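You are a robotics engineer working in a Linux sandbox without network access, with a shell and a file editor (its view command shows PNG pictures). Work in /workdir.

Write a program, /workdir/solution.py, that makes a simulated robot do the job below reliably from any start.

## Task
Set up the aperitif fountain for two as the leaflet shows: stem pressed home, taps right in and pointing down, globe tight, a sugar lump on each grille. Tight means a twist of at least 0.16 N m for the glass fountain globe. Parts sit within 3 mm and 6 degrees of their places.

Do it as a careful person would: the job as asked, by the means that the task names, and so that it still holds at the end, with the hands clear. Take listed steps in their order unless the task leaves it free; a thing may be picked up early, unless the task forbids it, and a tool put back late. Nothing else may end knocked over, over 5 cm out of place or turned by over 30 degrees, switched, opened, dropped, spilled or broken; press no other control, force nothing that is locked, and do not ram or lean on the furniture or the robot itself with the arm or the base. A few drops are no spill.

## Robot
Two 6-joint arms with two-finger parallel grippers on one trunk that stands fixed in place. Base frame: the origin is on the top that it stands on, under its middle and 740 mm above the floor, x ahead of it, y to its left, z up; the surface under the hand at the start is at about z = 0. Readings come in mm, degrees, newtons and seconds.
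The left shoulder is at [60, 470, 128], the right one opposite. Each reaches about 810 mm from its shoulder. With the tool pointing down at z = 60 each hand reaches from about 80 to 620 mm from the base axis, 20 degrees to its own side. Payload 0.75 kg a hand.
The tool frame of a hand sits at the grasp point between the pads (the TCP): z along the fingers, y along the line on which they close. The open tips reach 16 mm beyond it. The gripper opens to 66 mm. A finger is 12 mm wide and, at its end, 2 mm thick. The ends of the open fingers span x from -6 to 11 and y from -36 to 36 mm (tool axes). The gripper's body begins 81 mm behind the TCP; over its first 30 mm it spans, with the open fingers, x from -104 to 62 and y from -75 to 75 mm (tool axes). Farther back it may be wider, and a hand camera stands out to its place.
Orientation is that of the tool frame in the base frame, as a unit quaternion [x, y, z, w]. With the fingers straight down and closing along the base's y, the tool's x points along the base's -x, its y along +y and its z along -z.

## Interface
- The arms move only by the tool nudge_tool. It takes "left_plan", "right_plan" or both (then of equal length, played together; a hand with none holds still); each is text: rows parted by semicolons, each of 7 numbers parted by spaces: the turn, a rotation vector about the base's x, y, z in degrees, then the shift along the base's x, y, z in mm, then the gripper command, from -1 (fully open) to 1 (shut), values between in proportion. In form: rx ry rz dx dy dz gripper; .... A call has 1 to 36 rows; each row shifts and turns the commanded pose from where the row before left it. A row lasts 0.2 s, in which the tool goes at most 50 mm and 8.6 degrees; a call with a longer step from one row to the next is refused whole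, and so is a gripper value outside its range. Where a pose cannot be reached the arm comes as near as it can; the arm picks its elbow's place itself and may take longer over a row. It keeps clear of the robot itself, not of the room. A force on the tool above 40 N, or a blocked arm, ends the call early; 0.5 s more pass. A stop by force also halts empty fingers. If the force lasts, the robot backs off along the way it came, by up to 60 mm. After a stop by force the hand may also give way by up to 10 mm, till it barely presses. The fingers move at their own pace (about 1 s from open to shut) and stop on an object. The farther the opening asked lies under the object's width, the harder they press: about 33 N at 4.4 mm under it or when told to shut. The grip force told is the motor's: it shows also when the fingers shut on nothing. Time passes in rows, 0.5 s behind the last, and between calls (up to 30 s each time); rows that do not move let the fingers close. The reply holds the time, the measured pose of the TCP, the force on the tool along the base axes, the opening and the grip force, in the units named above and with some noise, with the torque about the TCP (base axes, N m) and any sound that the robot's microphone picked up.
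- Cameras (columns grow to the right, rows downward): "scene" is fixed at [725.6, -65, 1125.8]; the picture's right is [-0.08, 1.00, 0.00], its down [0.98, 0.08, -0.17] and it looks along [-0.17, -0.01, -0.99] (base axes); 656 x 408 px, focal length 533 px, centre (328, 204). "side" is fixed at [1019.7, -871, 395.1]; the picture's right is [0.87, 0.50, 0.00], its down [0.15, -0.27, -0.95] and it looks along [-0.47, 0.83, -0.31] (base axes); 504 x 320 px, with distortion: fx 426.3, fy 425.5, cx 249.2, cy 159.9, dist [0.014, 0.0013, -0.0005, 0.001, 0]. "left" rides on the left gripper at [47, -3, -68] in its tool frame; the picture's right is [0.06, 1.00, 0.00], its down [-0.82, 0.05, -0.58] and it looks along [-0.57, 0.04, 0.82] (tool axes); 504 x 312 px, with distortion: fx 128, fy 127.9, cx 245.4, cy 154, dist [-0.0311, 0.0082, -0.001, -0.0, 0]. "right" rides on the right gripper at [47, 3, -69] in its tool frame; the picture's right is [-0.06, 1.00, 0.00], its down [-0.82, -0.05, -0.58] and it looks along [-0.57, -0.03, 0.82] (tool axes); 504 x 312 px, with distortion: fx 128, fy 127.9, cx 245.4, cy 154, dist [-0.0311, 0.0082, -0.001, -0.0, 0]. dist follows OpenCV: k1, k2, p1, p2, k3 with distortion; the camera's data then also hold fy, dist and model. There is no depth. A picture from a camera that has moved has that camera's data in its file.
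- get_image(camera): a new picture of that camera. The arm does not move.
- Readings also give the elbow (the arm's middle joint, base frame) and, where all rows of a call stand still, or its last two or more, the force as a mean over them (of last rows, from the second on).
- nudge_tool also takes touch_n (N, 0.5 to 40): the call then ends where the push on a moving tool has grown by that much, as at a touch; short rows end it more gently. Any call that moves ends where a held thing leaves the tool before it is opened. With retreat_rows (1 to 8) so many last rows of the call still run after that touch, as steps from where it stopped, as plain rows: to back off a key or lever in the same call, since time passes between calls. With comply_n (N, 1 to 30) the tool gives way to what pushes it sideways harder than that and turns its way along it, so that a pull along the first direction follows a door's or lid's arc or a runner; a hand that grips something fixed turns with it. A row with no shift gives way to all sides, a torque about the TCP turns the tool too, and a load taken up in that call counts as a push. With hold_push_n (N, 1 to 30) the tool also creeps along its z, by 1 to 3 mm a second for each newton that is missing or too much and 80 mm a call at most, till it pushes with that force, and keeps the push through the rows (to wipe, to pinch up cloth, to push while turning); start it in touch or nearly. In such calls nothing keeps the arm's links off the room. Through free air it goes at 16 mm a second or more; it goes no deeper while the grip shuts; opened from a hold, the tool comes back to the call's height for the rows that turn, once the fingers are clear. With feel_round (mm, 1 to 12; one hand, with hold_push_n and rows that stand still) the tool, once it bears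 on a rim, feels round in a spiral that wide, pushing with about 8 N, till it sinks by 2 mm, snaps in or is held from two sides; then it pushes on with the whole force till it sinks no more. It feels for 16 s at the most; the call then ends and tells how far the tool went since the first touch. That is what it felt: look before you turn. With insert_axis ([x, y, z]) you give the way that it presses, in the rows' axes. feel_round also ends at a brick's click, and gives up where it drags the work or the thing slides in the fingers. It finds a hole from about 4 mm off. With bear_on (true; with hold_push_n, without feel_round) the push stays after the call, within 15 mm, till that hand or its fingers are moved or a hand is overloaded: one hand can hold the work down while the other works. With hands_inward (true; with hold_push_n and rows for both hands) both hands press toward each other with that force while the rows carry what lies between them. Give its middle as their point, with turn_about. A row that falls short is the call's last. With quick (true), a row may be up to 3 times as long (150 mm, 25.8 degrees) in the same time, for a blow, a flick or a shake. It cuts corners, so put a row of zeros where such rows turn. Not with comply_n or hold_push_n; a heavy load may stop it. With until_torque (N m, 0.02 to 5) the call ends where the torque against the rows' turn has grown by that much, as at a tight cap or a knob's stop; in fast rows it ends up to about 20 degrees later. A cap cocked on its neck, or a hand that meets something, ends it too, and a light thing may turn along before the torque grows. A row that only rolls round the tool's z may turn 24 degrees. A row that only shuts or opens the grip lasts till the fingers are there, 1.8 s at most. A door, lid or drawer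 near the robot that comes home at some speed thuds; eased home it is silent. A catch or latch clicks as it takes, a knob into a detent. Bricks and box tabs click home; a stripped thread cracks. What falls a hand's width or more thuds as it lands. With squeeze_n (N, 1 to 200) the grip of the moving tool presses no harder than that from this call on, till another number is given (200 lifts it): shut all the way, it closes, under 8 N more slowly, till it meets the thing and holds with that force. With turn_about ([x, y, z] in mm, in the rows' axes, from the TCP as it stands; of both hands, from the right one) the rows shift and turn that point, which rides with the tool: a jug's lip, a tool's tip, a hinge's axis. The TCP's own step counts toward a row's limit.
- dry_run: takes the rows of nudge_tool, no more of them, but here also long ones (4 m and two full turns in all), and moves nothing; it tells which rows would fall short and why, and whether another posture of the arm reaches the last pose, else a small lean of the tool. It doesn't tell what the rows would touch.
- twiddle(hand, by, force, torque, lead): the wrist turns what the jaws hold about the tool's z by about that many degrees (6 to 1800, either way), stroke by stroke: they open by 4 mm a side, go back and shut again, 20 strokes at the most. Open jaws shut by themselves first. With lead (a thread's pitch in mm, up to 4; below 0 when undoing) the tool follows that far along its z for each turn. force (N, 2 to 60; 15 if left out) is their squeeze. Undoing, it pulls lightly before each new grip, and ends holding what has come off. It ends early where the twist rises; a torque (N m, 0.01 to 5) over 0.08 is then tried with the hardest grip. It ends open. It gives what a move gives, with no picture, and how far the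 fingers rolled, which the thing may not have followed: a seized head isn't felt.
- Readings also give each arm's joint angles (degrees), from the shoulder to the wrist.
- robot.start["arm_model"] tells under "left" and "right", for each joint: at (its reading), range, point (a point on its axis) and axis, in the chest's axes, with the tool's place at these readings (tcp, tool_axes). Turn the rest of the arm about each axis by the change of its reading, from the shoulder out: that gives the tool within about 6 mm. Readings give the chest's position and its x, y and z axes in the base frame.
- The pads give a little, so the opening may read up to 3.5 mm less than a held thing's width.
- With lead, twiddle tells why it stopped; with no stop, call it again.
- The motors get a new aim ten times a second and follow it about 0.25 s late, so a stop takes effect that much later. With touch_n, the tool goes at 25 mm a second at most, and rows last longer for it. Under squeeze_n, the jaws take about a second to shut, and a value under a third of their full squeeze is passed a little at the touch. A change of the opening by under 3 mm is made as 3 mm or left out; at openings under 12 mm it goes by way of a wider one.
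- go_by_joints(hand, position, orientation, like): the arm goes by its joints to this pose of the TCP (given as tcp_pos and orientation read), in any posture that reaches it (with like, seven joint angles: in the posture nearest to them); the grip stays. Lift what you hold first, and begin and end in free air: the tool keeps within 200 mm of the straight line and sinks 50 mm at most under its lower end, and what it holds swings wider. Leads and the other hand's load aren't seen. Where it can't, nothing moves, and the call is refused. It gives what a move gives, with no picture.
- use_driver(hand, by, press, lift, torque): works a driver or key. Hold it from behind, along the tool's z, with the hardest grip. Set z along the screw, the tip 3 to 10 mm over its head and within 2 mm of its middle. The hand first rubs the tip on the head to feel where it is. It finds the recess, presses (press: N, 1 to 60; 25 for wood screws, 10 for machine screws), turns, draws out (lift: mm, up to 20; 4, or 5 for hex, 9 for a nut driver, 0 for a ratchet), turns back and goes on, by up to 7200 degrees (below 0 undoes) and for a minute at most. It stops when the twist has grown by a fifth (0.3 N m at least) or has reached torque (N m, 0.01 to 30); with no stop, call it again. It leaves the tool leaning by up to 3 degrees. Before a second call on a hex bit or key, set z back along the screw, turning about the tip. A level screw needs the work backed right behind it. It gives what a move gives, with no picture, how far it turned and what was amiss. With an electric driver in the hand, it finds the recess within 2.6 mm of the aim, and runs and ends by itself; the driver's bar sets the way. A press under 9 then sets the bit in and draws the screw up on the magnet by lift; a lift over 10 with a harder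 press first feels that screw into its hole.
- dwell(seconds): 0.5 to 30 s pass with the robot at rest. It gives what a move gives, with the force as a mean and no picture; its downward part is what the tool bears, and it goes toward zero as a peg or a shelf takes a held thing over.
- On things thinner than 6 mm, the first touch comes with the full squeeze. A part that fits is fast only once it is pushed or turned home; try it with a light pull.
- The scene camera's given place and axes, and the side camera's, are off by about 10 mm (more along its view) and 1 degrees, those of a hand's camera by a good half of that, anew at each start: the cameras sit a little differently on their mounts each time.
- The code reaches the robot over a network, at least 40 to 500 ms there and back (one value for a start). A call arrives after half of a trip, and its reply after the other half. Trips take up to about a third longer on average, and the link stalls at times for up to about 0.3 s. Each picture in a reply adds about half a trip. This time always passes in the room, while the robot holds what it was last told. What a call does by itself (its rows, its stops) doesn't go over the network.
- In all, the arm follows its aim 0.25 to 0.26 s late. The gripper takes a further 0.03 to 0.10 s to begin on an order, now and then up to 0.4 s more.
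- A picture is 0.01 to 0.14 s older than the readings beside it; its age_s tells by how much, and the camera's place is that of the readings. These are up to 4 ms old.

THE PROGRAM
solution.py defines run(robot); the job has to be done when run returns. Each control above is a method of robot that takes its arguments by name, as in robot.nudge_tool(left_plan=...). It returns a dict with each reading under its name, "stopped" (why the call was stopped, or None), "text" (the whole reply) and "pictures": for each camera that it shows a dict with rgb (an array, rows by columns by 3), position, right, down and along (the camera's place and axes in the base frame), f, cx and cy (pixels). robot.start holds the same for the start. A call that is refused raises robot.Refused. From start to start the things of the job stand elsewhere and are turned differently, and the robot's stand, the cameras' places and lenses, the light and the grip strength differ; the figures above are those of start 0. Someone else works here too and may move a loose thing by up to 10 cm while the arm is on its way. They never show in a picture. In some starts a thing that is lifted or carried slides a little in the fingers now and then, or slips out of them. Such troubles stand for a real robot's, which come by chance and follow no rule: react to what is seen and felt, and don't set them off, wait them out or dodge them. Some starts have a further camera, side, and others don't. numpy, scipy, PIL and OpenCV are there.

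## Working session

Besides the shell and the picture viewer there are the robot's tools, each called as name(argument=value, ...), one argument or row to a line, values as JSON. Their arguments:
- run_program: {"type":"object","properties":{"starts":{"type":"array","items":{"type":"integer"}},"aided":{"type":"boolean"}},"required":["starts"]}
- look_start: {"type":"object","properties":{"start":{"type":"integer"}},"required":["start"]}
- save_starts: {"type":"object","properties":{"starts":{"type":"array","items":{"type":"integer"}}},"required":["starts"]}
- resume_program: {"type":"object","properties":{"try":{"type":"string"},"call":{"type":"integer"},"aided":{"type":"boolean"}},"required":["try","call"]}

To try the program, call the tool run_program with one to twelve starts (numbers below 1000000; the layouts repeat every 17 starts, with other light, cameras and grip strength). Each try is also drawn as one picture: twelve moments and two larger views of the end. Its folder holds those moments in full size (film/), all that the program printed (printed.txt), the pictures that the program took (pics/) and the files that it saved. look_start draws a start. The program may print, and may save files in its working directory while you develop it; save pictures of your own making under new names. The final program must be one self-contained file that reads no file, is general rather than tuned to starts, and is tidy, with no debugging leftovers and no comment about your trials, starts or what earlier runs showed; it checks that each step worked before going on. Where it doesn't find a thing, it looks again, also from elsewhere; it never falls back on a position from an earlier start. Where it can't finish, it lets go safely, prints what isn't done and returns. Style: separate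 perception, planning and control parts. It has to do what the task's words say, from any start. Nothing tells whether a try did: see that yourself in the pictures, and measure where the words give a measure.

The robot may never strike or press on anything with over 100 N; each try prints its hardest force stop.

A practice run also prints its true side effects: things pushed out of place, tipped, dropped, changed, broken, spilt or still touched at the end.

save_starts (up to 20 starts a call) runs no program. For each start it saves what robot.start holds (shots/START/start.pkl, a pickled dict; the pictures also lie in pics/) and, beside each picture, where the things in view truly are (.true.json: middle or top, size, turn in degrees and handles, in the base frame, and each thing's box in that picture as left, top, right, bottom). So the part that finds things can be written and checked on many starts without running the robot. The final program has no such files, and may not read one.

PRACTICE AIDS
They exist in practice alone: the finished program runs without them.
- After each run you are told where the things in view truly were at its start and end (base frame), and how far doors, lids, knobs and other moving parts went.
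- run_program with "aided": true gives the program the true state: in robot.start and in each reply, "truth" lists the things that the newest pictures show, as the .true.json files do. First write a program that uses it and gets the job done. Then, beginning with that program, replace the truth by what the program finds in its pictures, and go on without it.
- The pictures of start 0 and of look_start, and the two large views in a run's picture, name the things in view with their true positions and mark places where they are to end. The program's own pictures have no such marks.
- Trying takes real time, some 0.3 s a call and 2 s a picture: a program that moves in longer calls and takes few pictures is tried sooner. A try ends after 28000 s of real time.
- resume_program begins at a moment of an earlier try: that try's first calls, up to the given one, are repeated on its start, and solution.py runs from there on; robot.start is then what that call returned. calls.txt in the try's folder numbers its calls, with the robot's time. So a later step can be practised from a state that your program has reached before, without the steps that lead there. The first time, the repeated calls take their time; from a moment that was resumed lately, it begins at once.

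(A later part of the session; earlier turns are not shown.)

```bash
cd /workdir && cat src/04_parts.py src/04_parts2.py
```

```text
def finger_shape(side):
    """One finger, with the origin on the tool's axis moved out by half of the opening."""
    def p(x, y, z):
        return np.array([x, side * y, z])

    shape, inner = Shape(1.0, shade=-1), -side * Y
    shape.edge(p(-2.4, 0, 16), p(-27.8, 7, -55), inner, -X)
    shape.edge(p(7.4, 2.1, 16), p(18.4, 25.7, -38), X, Z - inner)
    shape.edge(p(-2.4, 0, 16), p(7.4, 0, 16), inner, Z)
    shape.edge(p(-19.5, 7.7, -65), p(-19.5, 7.7, -78), inner, -X)
    shape.edge(p(0.7, 1.9, -3.3), p(-18.3, 7.3, -55.4), inner, inner)
    shape.edge(p(15.9, 7.3, -55.4), p(-18.3, 7.3, -55.4), inner, inner)
    spokes = np.array([[np.cos(a), 0, np.sin(a)] for a in np.linspace(-60, 20, 12) * RAD])
    bulge = p(16.1, 26.7, -49) + 10.27 * spokes
    for a, b, spoke in zip(bulge, bulge[1:], spokes):
        shape.edge(a, b, spoke, -inner)
    blade = [p(-2.4, 0, 16), p(7.4, 0, 16), p(-2.4, 2.1, 16), p(7.4, 2.1, 16),
             p(17.5, 5.4, -38), p(18.4, 25.7, -38), p(-27.8, 7, -55), p(-24, 26.7, -55), p(16, 7, -55)]
    root = [p(x, y, z) for y in (7.7, 26.7) for x, z in ((22, -41), (26.4, -49), (20, -81), (-19.5, -81), (-19.5, -50))]
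    return shape.solid(blade).solid(root).finish()


FINGERS = {side: finger_shape(side) for side in (1, -1)}

EYE, GAZE = np.array([47, 0, -68]), unit([-0.57, 0, 0.82])    # about where the camera sits and looks, in tool axes

# Balls that cover the gripper and one finger (y from the pad outward): x, y, z, radius, margin.
GRIPPER_BALLS = np.array([[0, y, -92, 20, 7] for y in (-62, -37, -12, 12, 37, 62)] + [
    [-82, 0, -104, 28, 7], [-50, 0, -112, 22, 7], [52, 0, -76, 14, 6], [35, 0, -88, 11, 6],
    [0, 0, -125, 32, 8], [0, 0, -160, 30, 8], [0, 0, -200, 36, 10]], float)
FINGER_BALLS = np.array([
    [-0.4, 1.2, 14, 2, 0.8], [5.4, 1.2, 14, 2, 0.8], [-1, 2, 10, 3, 0.8], [5, 2, 10, 3, 0.8],
    [-2, 3.2, 5, 4, 0.8], [5.5, 3.2, 5, 4, 0.8], [-4, 5.8, -3, 5.2, 1], [6, 5.8, -3, 5.2, 1],
    [-6, 9.5, -15, 7.5, 1.5], [6.5, 9.5, -15, 7.5, 1.5], [-9, 13.5, -30, 10, 2], [7, 13.5, -30, 10, 2],
    [-16, 17, -49, 12, 3], [0, 17, -49, 12, 3], [15, 17, -49, 12, 3], [-9, 17, -69, 13, 3], [9, 17, -69, 13, 3]])


def gripper_balls(gap):
    fingers = [(FINGER_BALLS + [0, gap / 2, 0, 0, 0]) * [1, side, 1, 1, 1] for side in (1, -1)]
    return np.vstack([GRIPPER_BALLS, *fingers])


def arm_balls(arm, joints, at_tool):
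    """Centres, radii and margins of balls that cover an arm, and of those given in its tool's axes."""
    links = arm.links(joints)
    upper = np.outer(np.linspace(0.3, 1, 6), Z * arm.upper)
    fore = np.outer(np.linspace(0.15, 0.87, 7), Z * arm.fore)
    centres = [apply(links[1], upper), apply(links[2], fore), apply(links[-1], at_tool[:, :3])]
    return (np.concatenate(centres, -2), np.concatenate([[45] * 6, [34] * 7, at_tool[:, 3]]),
            np.concatenate([[15] * 13, at_tool[:, 4]]))


class Balls:
    """Balls in the room, which can be in the way like a shape."""

    def __init__(self, centres, radii):
        self.centres, self.radii = centres, radii
        self.middle = centres.mean(0)
        self.radius = (norm(centres - self.middle) + radii).max()

    @property
    def corners(self):
        spokes = unit([p for p in itertools.product((-1, 0, 1), repeat=3) if any(p)])
        return self.centres[:, None] + self.radii[:, None, None] * spokes

    def clearance(self, points):
        return (cdist(points, self.centres) - self.radii).min(1)

    def hides(self, eye, points, slack=0.0):
        rays, centres = points - eye, self.centres - eye
        reach, lengths = rays @ centres.T, (rays * rays).sum(1)[:, None]
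        share = np.clip(reach / lengths, 0, 1)
        return ((centres * centres).sum(1) - 2 * share * reach + share ** 2 * lengths < (self.radii - slack) ** 2).any(1)


class Kind:
    """A kind of thing: its shape and colour, how it can lie, where it can be pinched, and its symmetry."""

    def __init__(self, name, shape, colour, least_match=0.45, rests=(Z,), ups=(), pinches=(), alike=(np.eye(4),)):
        self.name, self.shape, self.colour, self.least_match = name, shape.finish(), colour, least_match
        self.rests = rests          # its own directions that point up when it lies firmly on the table
        self.ups = (*rests, *ups)   # and those that do when it is found lying about
        self.pinches = pinches      # middle, closing axis, width and cost
        self.alike = np.array(alike)
        points = shape.rims[:, 0]
        chosen = [points[0]]
        while len(chosen) < 40 and cdist(points, chosen).min(1).max() > 7:
            chosen.append(points[cdist(points, chosen).min(1).argmax()])
        self.balls = np.array([[*point, 3, 0] for point in chosen])


def rounded(length, width, radii):
    """A rectangle with round corners of one radius at +x and another at -x."""
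    outline = []
    for quarter, corner in enumerate(rectangle(2, 2)):
        radius, angles = radii[int(corner[0] < 0)], (quarter + np.linspace(0, 1, 7)) * np.pi / 2
        outline.extend(corner * [length / 2 - radius, width / 2 - radius] + radius * np.stack([np.cos(angles), np.sin(angles)], 1))
    return np.array(outline)


SLAB, SOCKET_TOP, RING_X, BOARD_TOP = 19.5, 38.0, 70.0, 8.0
HEAD_END, HEAD_TOP, TAP_HEIGHT, BARREL_X = 22.0, 155.8, 144.0, 48.0


def plinth_shape():
    shape = Shape(2.0).prism(rounded(250, 120, (45, 29)), 0, SLAB).box(33.8, 27.4, SLAB, SOCKET_TOP)
    shape.mouth(rectangle(21, 15), shift(Z * SOCKET_TOP))
    for side in (1, -1):
        shape.turned([(0, SLAB), (28.8, SLAB), (28.1, 24.4), (0, 24.4)], shift(X * side * RING_X))
        shape.mouth(circle(25.1, 40), shift([side * RING_X, 0, 24.4]))
    return shape


def board_shape(side):
    """The board for the stem (side 1) or for the globe (side -1) with the holders on it."""
    shape = Shape(3.0).box(290, 270, 0, BOARD_TOP).box(9.5, 19.6, BOARD_TOP, 29, shift([-36.7 * side, -25, 0]))
    for x in (20, 90):
        shape.turned([(11, BOARD_TOP), (11, 22), (0, 22)], shift([x * side, -25, 0]))
    if side > 0:
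        return shape.box(34, 28, BOARD_TOP, 21.5, shift([-30, 70, 0]))
    return shape.turned([(26, BOARD_TOP), (26, 13.7), (0, 13.7)], shift(65 * Y))


def leaflet_shape():
    """The leaning card, from the middle of its lower edge; x points out of its face."""
    shape = Shape(8.0).box(4, 420, 0, 297, turn(Y, -27) @ shift(-2 * X))
    return shape.solid([(x, y, z) for y in (-210, 210) for x, z in ((-5, 0), (-140, 262), (-195, 0))], opaque=False)


def stem_shape():
    shape = Shape(1.5).box(20, 13.4, 2, 18.2).box(2 * HEAD_END, 24.8, 132.2, HEAD_TOP)
    shape.turned([(0, 18.2), (17, 18.2), (17, 22.4), (7.5, 30.3), (8, 40), (12.4, 55.2), (7.15, 86.6),
                  (7.25, 100), (7.05, 117.5), (12, 132.2)]).turned([(5, HEAD_TOP), (5, 167), (0, 167)])
    for side in (1, -1):
        shape.mouth(rectangle(11.7, 11.7), frame([side * HEAD_END, 0, TAP_HEIGHT], side * X, Z))
    return shape


def glass_shape():
    outside = [(0, 0), (24, 0), (24, 4), (9.4, 14.8), (20.3, 30), (25.8, 61), (25.9, 82), (0, 82)]
    tinted = [(0, 0), (24, 0), (24, 4), (8, 15.5), (18.6, 30.5), (24, 61), (24.6, 82), (0, 82)]
    return Shape(1.5, shade=1, glassy=True).turned(outside, seen=tinted)


def grille_shape():
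    return Shape(1.5).turned([(0, 0), (20, 0), (20, 7), (29.2, 7), (29.2, 10)]).tube(27.8, 29.2, 10, 16)


def tap_shape():
    """From the face of its collar, with x along the pipe."""
    pipe, barrel = frame(np.zeros(3), X, Y), shift(X * BARREL_X)
    shape = Shape(1.0).box(10, 10, -17.3, 0, pipe).turned([(0, 0), (8.8, 0), (8.8, 2.2), (5.65, 2.2), (5.65, 39)], pipe)
    shape.turned([(0, -20.7), (3, -20.7), (4.7, -8.7), (10, -8.7), (10, 12.3), (0, 12.3)], barrel)
    return shape.mouth(circle(6, 16), barrel @ shift(12.3 * Z))


def key_shape():
    shape = Shape(1.0).box(27.4, 4.6, 21, 29.5)
    return shape.turned([(0, 0), (2.7, 0), (4, 2), (4, 15.5), (8, 15.5), (8, 17), (7, 17), (7, 30), (0, 30)])


def globe_shape():
    shape = Shape(2.0).turned([(0, 0), (19, 0), (19, 14), (0, 14)])
    shape.turned([(19, 14), (34.8, 22.7), (46.3, 36.2), (50, 51.8), (46.3, 67.5), (37, 78.7), (28, 86)], opaque=False)
    return shape.turned([(0, 86), (28, 86), (28, 104), (0, 104)]).mouth(circle(23.3, 40), shift(104 * Z))


def leaning(angle):
    return turn(Y, angle)[:3, 2]


def around(middle, axis, first, width, cost, angles):
    """Pinches across a round piece, with the closing axis turned from the first by some angles."""
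    return [(middle, apply(turn(axis, angle), first), width, cost) for angle in angles]


HALF_TURN, ROUND = turn(Z, [0, 180]), turn(Z, np.arange(0, 360, 15))

PLINTH = Kind("plinth", plinth_shape(), "pale", pinches=[(32 * Z, X, 33.8, 0), (32 * Z, Y, 27.4, 0)])
BOARDS = (Kind("stem board", board_shape(1), "blue"), Kind("globe board", board_shape(-1), "blue"))
LEAFLET = Kind("leaflet", leaflet_shape(), "pale")
STEM = Kind("stem", stem_shape(), "pale", 0.35, [Y], [X, Z], alike=HALF_TURN,
            pinches=around(101 * Z, Z, X, 14.4, 0, range(0, 180, 15)) + [(144 * Z, X, 44, 0.7), (144 * Z, Y, 24.8, 0.7)])
GLASS = Kind("glass", glass_shape(), "green", 0.35, [Z], [leaning(15), X], [(69 * Z, Y, 51.7, 0)], ROUND)
GRILLE = Kind("grille", grille_shape(), "pale", 0.42, [Z], [leaning(17)], [(12 * Z, Y, 58.4, 0)], ROUND)
LUMP = Kind("sugar lump", Shape(1.5).box(27, 18, -5.8, 5.8), "pale", 0.45, [Z], [Y, X],
            [(3.5 * Z, Y, 18, 0), (3.5 * Z, X, 27, 0.2)], turn([0 * Z, X, Y, Z], 180))
TAP = Kind("tap", tap_shape(), "brass", 0.35, [Y, -Y, leaning(15)], [Z, -Z],
           around(23 * X, X, Y, 11.3, 0.2, range(0, 180, 15)) + around([BARREL_X, 0, 1.5], Z, Y, 20, 0, range(-45, 46, 15)))
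KEY = Kind("key", key_shape(), "dark", 0.33, [[0.3, 1, 0], [-0.3, 1, 0]], [Z, Y, -Z], alike=HALF_TURN,
           pinches=around(24 * Z, Z, Y, 14, 0, (-15, 0, 15)) + [(25.2 * Z, X, 27.4, 0.3)])
GLOBE = Kind("globe", globe_shape(), "green", 0.42, [Z, leaning(55)], [leaning(103), leaning(113)], [(96 * Z, Y, 56, 0)], ROUND)
FLAT = (PLINTH, *BOARDS)


@dataclasses.dataclass
class Fit:
    """How a kind of part is handled and goes into its seat."""
    way: np.ndarray     # out of the seat, in the part's axes
    tip: np.ndarray     # the point that goes in first
    depth: float        # how far it goes in
    play: float         # how far off the middle it can sit there
    probe: float        # the push with which it seeks the mouth, in N
    force: float        # the most push with which it goes home, in N
    squeeze: float      # in N
    weight: float       # in N


FITS = {STEM: Fit(Z, 2 * Z, 16, 0.3, 5, 30, 200, 1.5),
        GLASS: Fit(Z, 0 * Z, 5, 0.8, 0, 0, 18, 0.8),
        GRILLE: Fit(Z, 0 * Z, 7, 1.5, 0, 0, 15, 0.3),
        LUMP: Fit(Z, -5.8 * Z, 6, 1.5, 0, 0, 8, 0),
        TAP: Fit(X, -17.3 * X, 17.3, 0.5, 3, 6, 200, 0.4),
        KEY: Fit(Z, 0 * Z, 15.5, 0.4, 3, 12, 200, 0.1),
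        GLOBE: Fit(Z, 0 * Z, 11, 0.3, 0, 0, 25, 2),
        PLINTH: Fit(Z, 0 * Z, 0, 0, 0, 0, 200, 0)}


@dataclasses.dataclass(eq=False)
class Seat:
    """A place for a kind of part on the thing that takes it."""
    kind: Kind
    host: object
    local: np.ndarray
    part: object = None     # the part that is in it
    done: bool = False      # whether that has been seen to sit right

    def pose(self):
        return self.host.pose() @ self.local

    def way(self):
        """The direction out of it."""
        return self.pose()[:3, :3] @ FITS[self.kind].way

    def offset(self, part):
        """Where the tip of a part is from its place, in the seat's axes."""
        tip = FITS[self.kind].tip
        return apply(inverse(self.pose()) @ part.pose(), tip) - tip

    def height(self, part):
        """How far a part still has to go in."""
        return self.offset(part) @ FITS[self.kind].way

    def aside(self, part):
        return self.offset(part) - self.height(part) * FITS[self.kind].way

    def holding(self, part, height, aside=0):
        """The TCP that holds a part, as it lies in the fingers, at some height before its place."""
        return self.pose() @ shift(FITS[self.kind].way * height + aside) @ inverse(part.local)


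# The leaflet's steps in their order: the part, the kind of thing that takes it, and its places on each of those.
STEPS = ((STEM, PLINTH, [shift(20.3 * Z)]),
         (GLASS, PLINTH, shift([[RING_X, 0, SLAB], [-RING_X, 0, SLAB]])),
         (GRILLE, PLINTH, shift([[RING_X, 0, 94.5], [-RING_X, 0, 94.5]])),
         (LUMP, PLINTH, shift([[RING_X, 0, 110.3], [-RING_X, 0, 110.3]])),
         (TAP, STEM, HALF_TURN @ shift([HEAD_END, 0, TAP_HEIGHT])),
         (KEY, TAP, [shift([BARREL_X, 0, -3.2])]),
         (GLOBE, STEM, [shift(HEAD_TOP * Z)]))
```

```bash
cd /workdir && cat src/05_picture.py src/06_belief.py
```

```text
# ======================================================================================
# Perception
# ======================================================================================

SIDES = ("left", "right")
OTHER = dict(zip(SIDES, SIDES[::-1]))


def read_tcp(reply, side):
    pose = shift(reply[side + "_tcp_pos"])
    pose[:3, :3] = Rotation.from_quat(reply[side + "_orientation"]).as_matrix()
    return pose


def camera_pose(data):
    return frame(data["position"], data["along"], data["right"])


def sample(image, pixels):
    """An image's values at pixels of any shape."""
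    flat = pixels.reshape(-1, 2).astype(np.float32)
    grid = np.resize(flat, (len(flat) // 512 + 1, 512, 2))
    values = cv2.remap(image, grid, None, cv2.INTER_LINEAR, borderMode=cv2.BORDER_REPLICATE)
    return values.reshape(-1, *image.shape[2:])[:len(flat)].reshape(pixels.shape[:-1] + image.shape[2:])


def blurred(image, size):
    return cv2.GaussianBlur(image.astype(np.float32), (0, 0), size)


def ramp(values, zero, one):
    return np.clip((values - zero) / (one - zero), 0, 1)


def disc(radius):
    return cv2.getStructuringElement(cv2.MORPH_ELLIPSE, (2 * int(radius) + 1,) * 2)


class Layer:
    """An image of three channels in which edges are sought."""

    ORIENTATIONS = 8

    def __init__(self, image):
        self.image, self._responses = image, {}

    def edges_across(self, pixels, normals, shades, reach, count=4):
        """The strongest edges across each pixel: their offsets along its normal, and their strengths.

        Where shade is 1 only edges count that get darker along the normal, where -1 brighter.
        """
        steps = np.arange(-reach - 1, reach + 1.01, 0.5)
        sideways = np.stack([-normals[:, 1], normals[:, 0]], 1)
        line = pixels[:, None] + steps[:, None] * normals[:, None]
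        before, middle, after = (sample(self.image, line + s * sideways[:, None]) for s in (-1, 0, 1))
        profile = (before + middle + after) / 3
        change = profile[:, 2:] - profile[:, :-2]
        slope = np.where(change.sum(2) * shades[:, None] > 0, 0, norm(change))
        askew = norm(after - before)[:, 1:-1] / 2
        left, peak, right = slope[:, :-2], slope[:, 1:-1], slope[:, 2:]
        strength = np.where((peak >= left) & (peak > right), peak - 1.2 * askew[:, 1:-1], 0)
        offsets = steps[2:-2] + 0.25 * (right - left) / np.maximum(2 * peak - left - right, 1e-3)
        best = np.argsort(-strength, 1)[:, :count]
        return np.take_along_axis(offsets, best, 1), np.maximum(np.take_along_axis(strength, best, 1), 0)

    def response(self, spread):
        """For each orientation and pixel, how sure it is that such an edge lies within spread of it."""
        if spread not in self._responses:
            if spread == 0:
                dx, dy = (cv2.Sobel(self.image, cv2.CV_32F, *order, scale=0.125) for order in ((1, 0), (0, 1)))
                xx, xy, yy = (cv2.transform(product, np.ones((1, 3))) for product in (dx * dx, 2 * dx * dy, dy * dy))
                spokes = turn(Z, np.arange(self.ORIENTATIONS) * 180 / self.ORIENTATIONS)[:, :2, 0].astype(np.float32)
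                slopes = np.sqrt(np.abs([xx * c * c + xy * c * s + yy * s * s for c, s in spokes]))
                clear = np.maximum(slopes - 1.5 * np.roll(slopes, self.ORIENTATIONS // 2, 0) - 1.5, 0)
                maps = clear / (clear + 6)
            else:
                maps = np.stack([blurred(cv2.dilate(m, disc(spread)), 0.6 * spread) for m in self.response(0)])
            maps[:, [0, -1]] = maps[:, :, [0, -1]] = maps.mean()
            self._responses[spread] = maps
        return self._responses[spread]

    def respond(self, pixels, normals, spread):
        """The response at pixels to edges with those normals."""
        bins = np.round(heading(normals) / 180 * self.ORIENTATIONS).astype(int) % self.ORIENTATIONS
        u, v = (np.clip(pixels[..., i] + 0.5, 0, self.image.shape[1 - i] - 1).astype(int) for i in (0, 1))
        return self.response(spread)[bins, v, u]


class Picture:
    """One picture with its lens and its colours."""

    def __init__(self, camera, data):
        self.camera = camera
        self.rgb = np.asarray(data["rgb"], np.float32)
        self.size = np.array(self.rgb.shape[1::-1])
        self.focal = np.array([data["f"], data.get("fy", data["f"])])
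        self.centre = np.array([data["cx"], data["cy"]]) - 0.5
        self.lens = np.asarray(data.get("dist", np.zeros(5)), float)
        self.pose = camera_pose(data)

    def pixels(self, points):
        """Where points given in the camera's axes appear; far outside for those behind it."""
        depth = np.maximum(points[..., 2], 1e-3)
        x, y = np.clip(points[..., 0] / depth, -4, 4), np.clip(points[..., 1] / depth, -4, 4)
        k1, k2, p1, p2, _ = self.lens
        r2 = x * x + y * y
        bent = 1 + r2 * (k1 + k2 * r2)
        u = x * bent + 2 * p1 * x * y + p2 * (r2 + 2 * x * x)
        v = y * bent + 2 * p2 * x * y + p1 * (r2 + 2 * y * y)
        return np.stack([u, v], -1) * self.focal + self.centre

    def project(self, points):
        return self.pixels(apply(inverse(self.pose), points))

    def rays(self, pixels):
        """The directions, in outer axes, in which pixels look."""
        pixels = np.asarray(pixels, float)
        flat = (pixels - self.centre) / self.focal
        ones = np.ones(flat.shape[:-1] + (1,))
        for _ in range(6):
            flat = flat + 0.9 * (pixels - self.pixels(np.concatenate([flat, ones], -1))) / self.focal
        return unit(np.concatenate([flat, ones], -1)) @ self.pose[:3, :3].T

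    def on_plane(self, pixels, z):
        rays = self.rays(pixels)
        return place(self.pose) + rays * ((z - self.pose[2, 3]) / np.minimum(rays[..., 2:], -1e-3))

    def inside(self, pixels, margin=3):
        return np.all((pixels > margin) & (pixels < self.size - 1 - margin), -1)

    def tints(self):
        """Each pixel as a mix of the wood and the board near it: warmth (wood 1, board -1), greenness, brightness."""
        rgb = blurred(self.rgb, 0.7) + 1
        small = rgb[::4, ::4]
        redness = (small[..., 0] - small[..., 2]) / small.sum(2)
        grounds = []
        for chosen, usual in ((redness > 0.13, (170, 125, 83)), (redness < -0.09, (72, 102, 126))):
            colour = np.median(np.vstack([small[chosen & (small.max(2) > 70)], [usual] * 15]), 0)
            alike = (angle_between(small, colour) < 4.5) & (np.abs(np.log(norm(small) / norm(colour))) < 0.6)
            weights = cv2.erode(alike.astype(np.uint8), disc(1))[..., None]
            local = (blurred(small * weights, 6) + 0.02 * colour) / (blurred(weights, 6)[..., None] + 0.02)
            grounds.append(cv2.resize(local.astype(np.float32), self.size))
        wood, blue = grounds
        normal = unit(np.cross(blue, wood))
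        warm, cold, green = ((rgb * axis).sum(2) for axis in (np.cross(normal, blue), np.cross(wood, normal), normal))
        total = np.maximum(warm + cold, 1)
        maps = (warm - cold) / total, green / np.maximum(rgb.sum(2), 220), total / norm(np.cross(blue, wood))
        return [m.astype(np.float32) for m in maps]

    def standout(self):
        """How surely each pixel shows something other than table or board, from 0 to 1."""
        warmth, green, _ = self.tints
        return blurred(np.maximum(ramp(np.abs(warmth), 0.8, 0.4), ramp(green, 0.006, 0.018)), 1)

    def hues(self):
        """How surely each pixel has each of the colours of the things, from 0 to 1."""
        warmth, green, brightness = self.tints
        pale = cv2.morphologyEx(ramp(np.abs(warmth), 0.8, 0.5) * ramp(brightness, 0.5, 0.7), cv2.MORPH_OPEN, np.ones((3, 3)))
        brass, tinted = ramp(green, 0.015, 0.03), ramp(green, 0.003, 0.008)
        dark = ramp(brightness, 0.8, 0.6) * ramp(np.abs(warmth), 0.9, 0.7)
        return {"blue": ramp(warmth, -0.3, -0.7), "pale": pale * ramp(green, 0.014, 0.006),
                "brass": np.maximum(brass, 0.6 * np.maximum(pale, tinted)), "green": np.maximum(tinted, 0.7 * pale),
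                "dark": np.maximum(dark, 0.8 * brass)}

    def covered(self, things, margin):
        """Which pixels some shapes at their poses cover."""
        mask = np.zeros(self.rgb.shape[:2], np.uint8)
        for shape, pose in things:
            for corners in shape.corners:
                points = apply(inverse(self.pose) @ pose, corners)
                if points[:, 2].min() > 5:
                    cv2.fillConvexPoly(mask, cv2.convexHull(self.pixels(points).round().astype(np.int32)), 1)
        return cv2.dilate(mask, disc(margin)) > 0

    def colours(self):
        return Layer(blurred(self.rgb, 0.6))

    def greenery(self):
        """The faint green of glass, which shows its outline before any background."""
        return Layer(cv2.merge([2600 * np.clip(self.tints[1], -0.02, 0.04)] * 3))


class Edges:
    """The edges that a body should show in a picture, and those found near them."""

    FAINT = 6.0     # the contrast of an edge that is half trusted

    def __init__(self, picture, shape, pose, blockers=(), spacing=2.0):
        eye = place(picture.pose)
        self.picture, self.layer = picture, picture.greenery if shape.glassy else picture.colours
        local, tangents, outward = shape.outline(apply(inverse(pose), eye))
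        points, tangents, outward = apply(pose, local), tangents @ pose[:3, :3].T, outward @ pose[:3, :3].T
        tangents *= np.where((np.cross(points - eye, tangents) * outward).sum(1) < 0, -1, 1)[:, None]
        pixels = picture.project(points)
        runs = (picture.project(points + 0.1 * tangents) - pixels) / 0.1
        lengths = norm(runs) * shape.step
        keep = picture.inside(pixels) & (np.cumsum(np.minimum(lengths / spacing, 1)) % 1 < lengths / spacing)
        for other, at in blockers:
            middle = apply(at, other.middle) - eye
            rays = points - eye
            nearest = rays * np.clip(rays @ middle / (rays * rays).sum(1), 0, 1)[:, None]
            test = keep & (norm(nearest - middle) < other.radius)
            keep[test] = ~other.hides(apply(inverse(at), eye), apply(inverse(at), points[test]), slack=0.1)
        self.local, self.pixels, self.contours = local[keep], pixels[keep], outward[keep].any(1)
        self.normals = unit(runs[keep] @ [[0, 1], [-1, 0]])
        self.shades = shape.shade * self.contours
        self.count = keep.sum()

    def search(self, reach):
        self.offsets, self.strengths = self.layer.edges_across(self.pixels, self.normals, self.shades, reach)
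        return self

    def across(self, points):
        return ((self.picture.project(points) - self.pixels) * self.normals).sum(-1)

    def rows(self, pose):
        """How far each edge moves across itself, in pixels, with the body's motion."""
        points = apply(pose, self.local)
        probes = self.across(points + 0.05 * np.eye(4, 3)[:, None])
        pull = (probes[:3] - probes[3]).T / 0.05
        return np.hstack([pull, np.cross(points, pull)])

    def measure(self, pose, width):
        """Residuals in pixels, their weights, and their change with the body's motion."""
        misses = self.offsets - self.across(apply(pose, self.local))[:, None]
        trust = self.strengths ** 2 / (self.strengths ** 2 + self.FAINT ** 2)
        merit = trust * np.sqrt(self.strengths) * np.exp(-0.5 * (misses / width) ** 2)
        rows, best = np.arange(self.count), merit.argmax(1)
        residuals = misses[rows, best]
        weights = trust[rows, best] / (1 + (residuals / width) ** 2) ** 2 * np.where(self.contours, 1, 0.6)
        return residuals, weights, self.rows(pose)

    def match(self, pose):
        """The share of the edges that are found where the pose puts them."""
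        return self.measure(pose, 1.2)[1].sum() / np.where(self.contours, 1, 0.6).sum()


class Belief:
    """The joint uncertainty of everything that is estimated: an extended Kalman filter."""

    SIZE = 180

    def __init__(self):
        self.error = np.zeros(self.SIZE)
        self.covariance = np.zeros((self.SIZE, self.SIZE))
        self.members = []

    def claim(self, member, sigma):
        first = self.members[-1].slot.stop if self.members else 0
        self.members.append(member)
        member.slot = slice(first, first + len(sigma))
        self.forget(member.slot, np.diag(np.square(sigma)))

    def forget(self, slot, covariance):
        self.covariance[slot], self.covariance[:, slot] = 0, 0
        self.covariance[slot, slot] = covariance

    def propose(self, link, information, pull):
        """Tries the error that best explains a measured motion; link takes errors to that motion."""
        cross = self.covariance @ link.T
        gain = np.linalg.inv(np.eye(len(link)) + information @ link @ cross)
        self.error = cross @ gain @ (pull + information @ link @ self.error)

    def accept(self, link, information):
        cross = self.covariance @ link.T
        self.covariance -= cross @ np.linalg.solve(np.eye(len(link)) + information @ link @ cross, information) @ cross.T
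        self.covariance = (self.covariance + self.covariance.T) / 2
        for member in self.members:
            member.absorb(self.error[member.slot])
        self.discard()

    def discard(self):
        self.error = np.zeros(self.SIZE)


class Frame:
    """A pose that is estimated, relative to a parent or to the room."""

    def __init__(self, belief, local, sigma, parent=None):
        self.belief, self.local, self.parent = belief, local, parent
        belief.claim(self, sigma)

    def absorb(self, error):
        self.local = nudged(self.local, error) if error.any() else self.local

    def pose(self):
        error = self.belief.error[self.slot]
        local = nudged(self.local, error) if error.any() else self.local
        return self.parent.pose() @ local if self.parent else local

    def motion(self):
        """The motion of space with which it moves for each error of the belief, as columns."""
        if not self.parent:
            columns, outer = np.zeros((6, self.belief.SIZE)), np.eye(4)
        else:
            columns, outer = self.parent.motion(), self.parent.pose()
        columns[:, self.slot] += carried(outer) @ twists(self.local)
        return columns

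    def _spread(self, sigma, axes):
        """The covariance of steps of that size in some axes, which are given in the room."""
        if axes is None:
            return np.diag(np.square(sigma))
        inner = inverse(self.parent.pose()) @ axes if self.parent else axes
        steps = np.linalg.solve(twists(self.local), carried(inner) @ twists(np.eye(4))) * sigma
        return steps @ steps.T

    def reset(self, parent, pose, sigma, axes=None):
        """Puts it at a pose in the room, from now on carried by that parent."""
        self.parent = parent
        self.local = inverse(parent.pose()) @ pose if parent else pose
        self.belief.forget(self.slot, self._spread(sigma, axes))

    def loosen(self, sigma, axes=None):
        self.belief.covariance[self.slot, self.slot] += self._spread(sigma, axes)

    def doubt(self, other, point):
        """How uncertain the place of a point on it is, seen from another frame."""
        link = self.motion() - other.motion()
        link = link[:3] + np.cross(link[3:].T, point).T
        return np.sqrt(np.trace(link @ self.belief.covariance @ link.T))


class Linkage:
    """The true place of an arm's end: each joint is read with an offset, and the arm stands shifted."""

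    def __init__(self, belief, arm):
        self.belief, self.arm = belief, arm
        self.values = np.zeros(9)
        self.joints, self.rest = np.zeros(6), np.eye(4)
        belief.claim(self, [0.7, 0.7, 0.7, 3, 3, 3, 9, 9, 5])

    @property
    def offsets(self):
        return (self.values + self.belief.error[self.slot])[:6]

    @property
    def stand(self):
        return shift((self.values + self.belief.error[self.slot])[6:])

    def absorb(self, error):
        self.values = self.values + error

    def read(self, joints, tcp):
        self.joints, self.rest = joints, inverse(self.arm.tcp(joints)) @ tcp

    def pose(self):
        return self.stand @ self.arm.tcp(self.joints + self.offsets) @ self.rest

    def motion(self):
        columns = np.zeros((6, self.belief.SIZE))
        columns[:, self.slot] = np.hstack([carried(self.stand) @ self.arm.joint_twists(self.joints + self.offsets),
                                           np.eye(6)[:, :3]])
        return columns


class Tool(Frame):
    """The true TCP. It wanders a little about the end of its linkage as the arm moves."""

    WANDER = np.array([0.9, 0.9, 0.9, 0.2, 0.2, 0.2])
    OPEN = 66.0

    def __init__(self, belief, arm):
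        super().__init__(belief, np.eye(4), self.WANDER, Linkage(belief, arm))
        self.gap = self.OPEN

    def read(self, joints, tcp, gap):
        kept = np.exp(-np.abs(joints - self.parent.joints).sum() / 60)
        self.local = nudged(np.eye(4), kept * difference(self.local, np.eye(4)))
        self.belief.covariance[self.slot] *= kept
        self.belief.covariance[:, self.slot] *= kept
        self.loosen(self.WANDER * np.sqrt(1 - kept ** 2))
        self.parent.read(joints, tcp)
        self.gap = gap

    def fingers(self):
        return [(shape, self.pose() @ shift(Y * side * self.gap / 2)) for side, shape in FINGERS.items()]


class Body(Frame):
    """A thing in the room."""

    def __init__(self, belief, kind, pose, sigma):
        super().__init__(belief, pose, sigma)
        self.kind, self.shape = kind, kind.shape
        self.known = True       # false while it has to be looked for
        self.match = None       # the share of its edges that the last picture showed where expected
        self.inspected = False  # whether it has been seen from close by since it was last moved

    def middle(self):
        return apply(self.pose(), self.shape.middle)

    def seen(self):
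        return (self.match or 0) > self.kind.least_match


def edge_information(residuals, weights, rows, contours, most=40, noise=0.45, swelling=0.3):
    """What edges tell about a motion, as information matrix and pull.

    Edges next to each other share their errors, so no more than some of them count; and the
    whole contour may look swollen or shrunk by blur.
    """
    weights = weights * min(1, most / max(weights.sum(), 1e-6)) / noise ** 2
    rows = np.column_stack([rows, contours])
    information, pull = rows.T @ (rows * weights[:, None]), rows.T @ (weights * residuals)
    share = information[:-1, -1] / (information[-1, -1] + swelling ** -2)
    return information[:-1, :-1] - np.outer(share, information[-1, :-1]), pull[:-1] - share * pull[-1]


def cross_entropy(score, size, spreads, count=300):
    """The best point of a score over standard normal variables, sought with ever sharper responses."""
    random = np.random.default_rng(0)
    mean, covariance = np.zeros(size), np.eye(size) * 1.5
    for spread in spreads:
        samples = random.multivariate_normal(mean, covariance, count)
        samples[0] = mean
        elite = samples[np.argsort(-score(samples, spread))[:count // 12]]
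        mean, covariance = elite.mean(0), np.cov(elite.T) * 1.3 + np.eye(size) * 2e-4
    return mean


def sight(body, camera, picture, blockers):
    """Fits a body's edges in a picture and lets the belief learn from it if they match.

    Gives the share of the edges that match, or None if too little of the body is in view.
    """
    belief = body.belief
    picture.pose = camera.pose()
    edges = Edges(picture, body.shape, body.pose(), blockers)
    if edges.count < 14:
        return None
    link = body.motion() - camera.motion()
    values, vectors = np.linalg.eigh(link @ belief.covariance @ link.T)
    root = vectors * np.sqrt(np.maximum(values, 1e-14))
    blur = np.sqrt(np.mean(np.square(edges.rows(body.pose()) @ root).sum(1)))
    if blur > 1.6:
        centre = shift(body.middle())
        steps = np.linalg.solve(twists(centre), root)
        thinned = slice(None, None, 1 + edges.count // 120)
        points, normals = apply(inverse(centre) @ body.pose(), edges.local[thinned]), edges.normals[thinned]

        def score(samples, spread):
            pixels = picture.pixels(apply(inverse(picture.pose) @ nudged(centre, samples @ steps.T), points))
            return edges.layer.respond(pixels, normals, spread).mean(1) - 0.003 * np.square(samples).sum(1)

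        best = cross_entropy(score, 6, [s for s in (6, 6, 4, 4, 2, 2, 1, 1) if s < 1.3 * blur])
        belief.error = belief.covariance @ link.T @ np.linalg.lstsq(root.T, best, rcond=None)[0]
    for reach, width in ((5, 2.2), (3, 1.2), (2, 0.8))[int(blur < 0.8):]:
        picture.pose = camera.pose()
        edges = Edges(picture, body.shape, body.pose(), blockers)
        if edges.count < 10:
            belief.discard()
            return None
        edges.search(reach)
        for _ in range(2):
            information, pull = edge_information(*edges.measure(body.pose(), width), edges.contours)
            belief.propose(link, information, pull)
            picture.pose = camera.pose()
    match = edges.match(body.pose())
    surprise = norm(np.linalg.lstsq(root, link @ belief.error, rcond=None)[0])
    if match > body.kind.least_match and surprise < 6.5:
        belief.accept(link, information)
    else:
        belief.discard()
        match = min(match, body.kind.least_match)
    picture.pose = camera.pose()
    return match
```

```bash
cd /workdir && cat src/07_search.py src/07_search2.py src/08_room.py
```

```text
def lying_poses(kind, step, ups=None):
    """Ways in which a thing can lie with its middle over the origin, on the plane z = 0."""
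    poses = []
    for up in ups or kind.ups:
        upright = inverse(frame(np.zeros(3), up, X if abs(unit(up)[0]) < 0.7 else Z)) @ shift(-kind.shape.middle)
        upright = shift(-Z * apply(upright, kind.shape.hull)[:, 2].min()) @ upright
        same = angle_between(kind.alike[:, :3, :3] @ up, up) < 1
        poses.extend(turn(Z, np.arange(0, 360 / same.sum(), step if same.sum() < 5 else 360)) @ upright)
    return poses


def fitness(edges, pixels, spread):
    """How well edges at those pixels agree with the picture's edges and with what stands out in it."""
    picture, rim = edges.picture, edges.contours
    inner, outer = (sample(picture.standout, pixels[..., rim, :] + s * edges.normals[rim]) for s in (-1.5, 2))
    return edges.layer.respond(pixels, edges.normals, spread).mean(-1) + (inner - outer).sum(-1) / max(rim.sum(), 1)


def polish(kind, pose, views):
    """Fits a pose to the edges in several views: pairs of a picture and what may hide things in it.

    Gives the pose, the share of edges that match, and a score to compare fits by.
    """
    middle, first = shift(kind.shape.middle), pose
    prior = np.diag(np.array([6, 6, 5, 14, 14, 14.0]) ** -2)
    for reach, width in ((6, 3), (4, 2), (3, 1.2), (2, 0.8)):
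        seen = [Edges(picture, kind.shape, pose, blockers) for picture, blockers in views]
        seen = [edges.search(reach) for edges in seen if edges.count > 5]
        for _ in range(2):
            information, pull = prior.copy(), -prior @ difference(pose @ middle, first @ middle)
            for edges in seen:
                residuals, weights, rows = edges.measure(pose, width)
                more = edge_information(residuals, weights, rows @ twists(pose @ middle), edges.contours)
                information, pull = information + more[0], pull + more[1]
            pose = nudged(pose @ middle, np.linalg.solve(information, pull)) @ inverse(middle)
    if not seen:
        return pose, 0, 0
    shares = unit([edges.count for edges in seen]) ** 2
    match = shares @ [edges.match(pose) for edges in seen]
    score = shares @ [fitness(edges, edges.picture.project(apply(pose, edges.local)), 0) for edges in seen]
    return pose, match, match + score / 2


def best_fit(kind, poses, shifts, views, count=8):
    """The best fit of a thing that is near one of some poses, shifted by one of some shifts."""
    guesses = []
    for pose in poses:
        scores = np.zeros(len(shifts))
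        for picture, blockers in views:
            edges = Edges(picture, kind.shape, pose, blockers, spacing=3)
            if edges.count > 5:
                scores += fitness(edges, picture.project(apply(pose, edges.local) + shifts[:, None]), 1)
        guesses.append((scores.max(), shift(shifts[scores.argmax()]) @ pose))
    chosen = []
    for _, pose in sorted(guesses, key=lambda guess: -guess[0]):
        if len(chosen) < count and all(distance(pose @ kind.alike, other)[1].min() > 20 for other in chosen):
            chosen.append(pose)
    return max((polish(kind, pose, views) for pose in chosen), key=lambda fit: fit[2])


def fit_lying(kind, spot, views, reach=9):
    """The best fit of a thing that lies near a spot on what bears it."""
    steps = np.arange(-reach, reach + 1, 3)
    poses = shift(spot) @ lying_poses(kind, 8 if kind.shape.radius > 60 else 15)
    return best_fit(kind, poses, np.array(list(itertools.product(steps, steps, (-3, 3, 9)))), views)


def fit_held(part, pinch, views):
    """The best fit of a thing that may have slid and turned between the pads, whose pose is pinch."""
    steps = np.arange(-10, 10.1, 1.25)
    poses = turn_about(place(pinch), pinch[:3, 1], np.arange(-66, 67, 6)) @ part.pose()
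    return best_fit(part.kind, poses, np.array(list(itertools.product(steps, [0], steps))) @ pinch[:3, :3].T, views, 4)


CELL = 3.0
GRID = np.stack(np.meshgrid(np.arange(-90, 810, CELL), np.arange(-720, 720, CELL), 0, indexing="ij"), -1)[:, :, 0]


def from_above(picture, image, height):
    """An image in a picture's pixels as seen from straight above, at some height; zero out of view."""
    pixels = picture.project(GRID + height * Z)
    return sample(image.astype(np.float32), pixels) * picture.inside(pixels, 1)


def stencil(shape, pose, line):
    """A filter that responds to a shape's outline as seen along a line, and not to what is round it."""
    halo = 2 + int(shape.radius / 40)
    half = int(shape.radius * norm(line / line[2]) / CELL) + halo + 2
    inside = np.zeros((2 * half + 1,) * 2, np.uint8)
    for corners in shape.corners:
        points = (corners - shape.middle) @ pose[:3, :3].T
        cells = (points - points[:, 2:] * line / line[2])[:, 1::-1] / CELL + half
        cv2.fillConvexPoly(inside, cv2.convexHull((cells * 16).round().astype(np.int32)), 1, shift=4)
    ring = cv2.dilate(inside, disc(halo + 1)) - cv2.dilate(inside, disc(1))
    return (inside / inside.sum() - ring / ring.sum()).astype(np.float32) / 2


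def likely_poses(kind, picture, evidence, allowed, poses=None, line=-Z):
    """The few places where a thing's outline best fits evidence from -1 to 1, as scores and poses."""
    poses = poses or lying_poses(kind, min(20, 700 / kind.shape.radius))
    heights = [round(apply(pose, kind.shape.middle)[2]) + 4 for pose in poses]
    charts = {height: from_above(picture, evidence, height) for height in set(heights)}
    best, which = np.zeros(allowed.shape, np.float32), np.zeros(allowed.shape, int)
    for i, (pose, height) in enumerate(zip(poses, heights)):
        scores = cv2.filter2D(charts[height], -1, stencil(kind.shape, pose, line), borderType=cv2.BORDER_CONSTANT)
        which[scores > best] = i
        best = np.maximum(best, scores)
    best *= allowed
    found = []
    while len(found) < 4 and best.max() > 0.1:
        cell = np.unravel_index(best.argmax(), best.shape)
        found.append((best[cell], shift(GRID[cell]) @ poses[which[cell]]))
        best[norm(GRID - GRID[cell]) < kind.shape.radius + 8] = 0
    return found


class Room:
    """What is known of the hands, the cameras and the things on the table."""

    def __init__(self, start):
        self.belief = Belief()
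        self.tools = {side: Tool(self.belief, Arm(start, side)) for side in SIDES}
        self.cameras = {"scene": Frame(self.belief, camera_pose(start["pictures"]["scene"]), [10, 10, 16, 1, 1, 1])}
        self.mounts = {side: inverse(read_tcp(start, side)) @ camera_pose(start["pictures"][side]) for side in SIDES}
        for side, tool in self.tools.items():
            self.cameras[side] = Frame(self.belief, self.mounts[side], [6, 6, 6, 0.5, 0.5, 0.5], tool)
        self.jaws = Body(self.belief, Kind("finger", FINGERS[1], "dark"), np.eye(4), np.zeros(6))
        self.bodies, self.clutter, self.front = [], [], None
        self.read(start)

    def read(self, reply):
        for side, tool in self.tools.items():
            joints, tcp = np.delete(reply[side + "_joint angles"], 2), read_tcp(reply, side)
            finer = tool.parent.arm.nearest(tcp, joints)
            if np.abs(finer - joints).max() < 0.25:
                joints = (joints + finer) / 2
            tool.read(joints, tcp, reply[side + "_finger_gap"])

    def read_camera(self, camera, data):
        """A hand's picture tells where that hand has crept to since the last readings."""
        if camera in SIDES:
            linkage = self.tools[camera].parent
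            linkage.read(linkage.joints, camera_pose(data) @ inverse(self.mounts[camera]))

    def add(self, kind, pose, sigma):
        self.bodies.append(Body(self.belief, kind, pose, sigma))
        return self.bodies[-1]

    def arm_as_balls(self, side, at_tool):
        linkage = self.tools[side].parent
        centres, radii, _ = arm_balls(linkage.arm, linkage.joints + linkage.offsets, at_tool)
        return Balls(apply(linkage.stand, centres), radii), np.eye(4)

    def blockers(self, camera, but=None):
        """All that may hide something from a camera."""
        found = [(body.shape, body.pose()) for body in self.bodies if body is not but and body.known and not body.shape.glassy]
        for side, tool in self.tools.items():
            found += tool.fingers() + ([] if side == camera else [self.arm_as_balls(side, GRIPPER_BALLS)])
        return found

    def calibrate_mount(self, picture):
        """Finds where a hand's camera sits, from the dark fingers in its picture."""
        tool, camera = self.tools[picture.camera], self.cameras[picture.camera]
        dark = 1 / (1 + np.exp((picture.rgb.max(2) - 85) / 10))
        for size, spreads in ((4, (8, 8, 5, 5, 3, 3, 2, 2)), (1.6, (3, 3, 2, 2))):
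            picture.pose = camera.pose()
            seen = [(Edges(picture, shape, pose, spacing=5), pose) for shape, pose in tool.fingers()]
            points = np.vstack([apply(pose, edges.local[edges.contours]) for edges, pose in seen])
            normals = np.vstack([edges.normals[edges.contours] for edges, _ in seen])

            def score(samples, spread):
                pixels = picture.project(points - size * samples[:, None])
                inner, outer = (sample(blurred(dark, spread), pixels + normals * spread * s) for s in (-1.2, 1.2))
                return (inner - outer).mean(1)

            camera.reset(tool, shift(size * cross_entropy(score, 3, spreads)) @ picture.pose, [1.5] * 3 + [0.45] * 3)
        matches = []
        for shape, pose in tool.fingers() * 2:
            self.jaws.shape = shape
            self.jaws.reset(tool, pose, [0.15] * 3 + [0.1] * 3)
            matches.append(sight(self.jaws, camera, picture, []) or 0)
        return min(matches[2:]) > self.jaws.kind.least_match

    def see(self, picture, bodies=None):
        """Learns from a picture, beginning with the largest things in it."""
        camera = self.cameras[picture.camera]
        picture.pose = camera.pose()

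        def looming(body):
            return picture.focal[0] * body.shape.radius / norm(body.middle() - place(picture.pose))

        for body in sorted(bodies or self.bodies, key=lambda b: (b.kind not in FLAT, -looming(b))):
            body.match = None
            if body.known and body.kind is not LEAFLET and looming(body) > (9 if body.inspected else 13):
                body.match = sight(body, camera, picture, self.blockers(picture.camera, body))

    def lay(self, body, pose, sigma):
        """Notes that a thing lies on the table, where it is known as well as the nearest board is."""
        boards = sorted(self.of_kind(*BOARDS), key=lambda board: norm(board.middle() - place(pose)))
        body.reset(boards[0] if boards else None, pose, sigma, shift(apply(pose, body.shape.middle)))
        body.known = True

    def under(self, point):
        """The spot on the board or the table under a point."""
        return point * [1, 1, 0] + Z * self.ground(point)

    def of_kind(self, *kinds):
        return [body for body in self.bodies if body.kind in kinds]

    def ground(self, points):
        """The height of the board or the table under points."""
        heights = np.zeros(np.shape(points)[:-1])
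        for board in self.of_kind(*BOARDS):
            heights[np.all(np.abs(apply(inverse(board.pose()), points)[..., :2]) < (145, 135), -1)] = BOARD_TOP
        return heights


class Finder:
    """Seeks things all over the table in one picture, leaving out what is accounted for."""

    def __init__(self, room, picture):
        self.room, self.picture = room, picture
        picture.pose = room.cameras[picture.camera].pose()
        arms = [room.arm_as_balls(side, gripper_balls(tool.gap)) for side, tool in room.tools.items() if side != picture.camera]
        self.hidden = picture.covered(arms, 9) | picture.covered(sum((tool.fingers() for tool in room.tools.values()), []), 4)
        self.views = [(picture, room.blockers(picture.camera))]

    def evidence(self, hue, hidden=-0.6):
        known = [(body.shape, body.pose()) for body in self.room.bodies if body.known and body.kind not in BOARDS]
        taken = self.picture.covered(known + self.room.clutter, 2)
        return np.where(self.hidden, hidden, np.where(taken, -0.6, 2 * hue - 1))

    def table_front(self):
        """How far ahead the table reaches."""
        plain = from_above(self.picture, 1 - 2 * np.minimum(2 * self.picture.standout, 1), 0)[:, 40:-40].mean(1)
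        return GRID[np.cumsum(plain * (GRID[:, 0, 0] > 450)).argmax(), 0, 0]

    def on_table(self):
        return (GRID[..., 0] > 190) & (GRID[..., 0] < self.room.front + 10)

    def flattened(self, pose):
        return frame(self.picture.on_plane(self.picture.project(place(pose)), 0), Z, pose[:3, 0])

    def flat_things(self, kinds, count):
        """The kinds and poses of large flat things that look alike at first sight, as they do when turned round."""
        found = []
        for score, pose in likely_poses(kinds[0], self.picture, self.evidence(self.picture.hues[kinds[0].colour], 0), self.on_table()):
            if score > 0.6 and len(found) < count:
                fits = [(kind, *polish(kind, pose @ turn(Z, angle), self.views)) for kind in kinds for angle in range(0, 360, 90)]
                kind, pose, *_ = max(fits, key=lambda fit: fit[-1])
                found.append((kind, self.flattened(pose)))
        return found

    def leaflet(self):
        """The pose of the leaflet, which stands between the arms and faces the work."""
        between_the_arms = (GRID[..., 0] < 330) & (np.abs(GRID[..., 1]) < 330)
        facing = [pose for pose in lying_poses(LEAFLET, 2) if pose[0, 0] > 0.8]
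        evidence = self.evidence(self.picture.hues["pale"], 0)
        found = likely_poses(LEAFLET, self.picture, evidence, between_the_arms, facing, [200, 0, 130] - place(self.picture.pose))
        return self.flattened(polish(LEAFLET, found[0][1], self.views)[0]) if found else None

    def clutter(self):
        """Balls over all that is too large to be a part."""
        unknown = (from_above(self.picture, self.evidence(self.picture.standout), 40) > 0) & (GRID[..., 0] < self.room.front - 40)
        cores = cv2.erode((unknown & self.on_table()).astype(np.uint8), disc(62 / CELL), borderValue=0)
        spots = GRID[::8, ::8][(unknown & (cv2.dilate(cores, disc(100 / CELL)) > 0))[::8, ::8]]
        return [(Balls(np.vstack([spots + 25 * Z, spots + 70 * Z]), np.full(2 * len(spots), 28)), np.eye(4))] if len(spots) else []

    def part(self, kind, shunned=(), near=None):
        """The likeliest pose of a part, away from spots where it was sought in vain; None if none is likely."""
        allowed, line = self.on_table(), -Z
        for spot in shunned:
            allowed &= norm((GRID - spot)[..., :2]) > 22
        if near is not None:
            allowed &= norm((GRID - near)[..., :2]) < 70 + kind.shape.radius
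            line = near - place(self.picture.pose)
        likely = likely_poses(kind, self.picture, self.evidence(self.picture.hues[kind.colour]), allowed, line=line)
        best = (0, None)
        for score, pose in likely:
            if score > max(0.3, likely[0][0] - 0.15):
                pose, _, merit = fit_lying(kind, self.room.under(apply(pose, kind.shape.middle)), self.views, 3)
                best = max(best, (score + merit / 2, pose), key=lambda found: found[0])
        return best[1]
```

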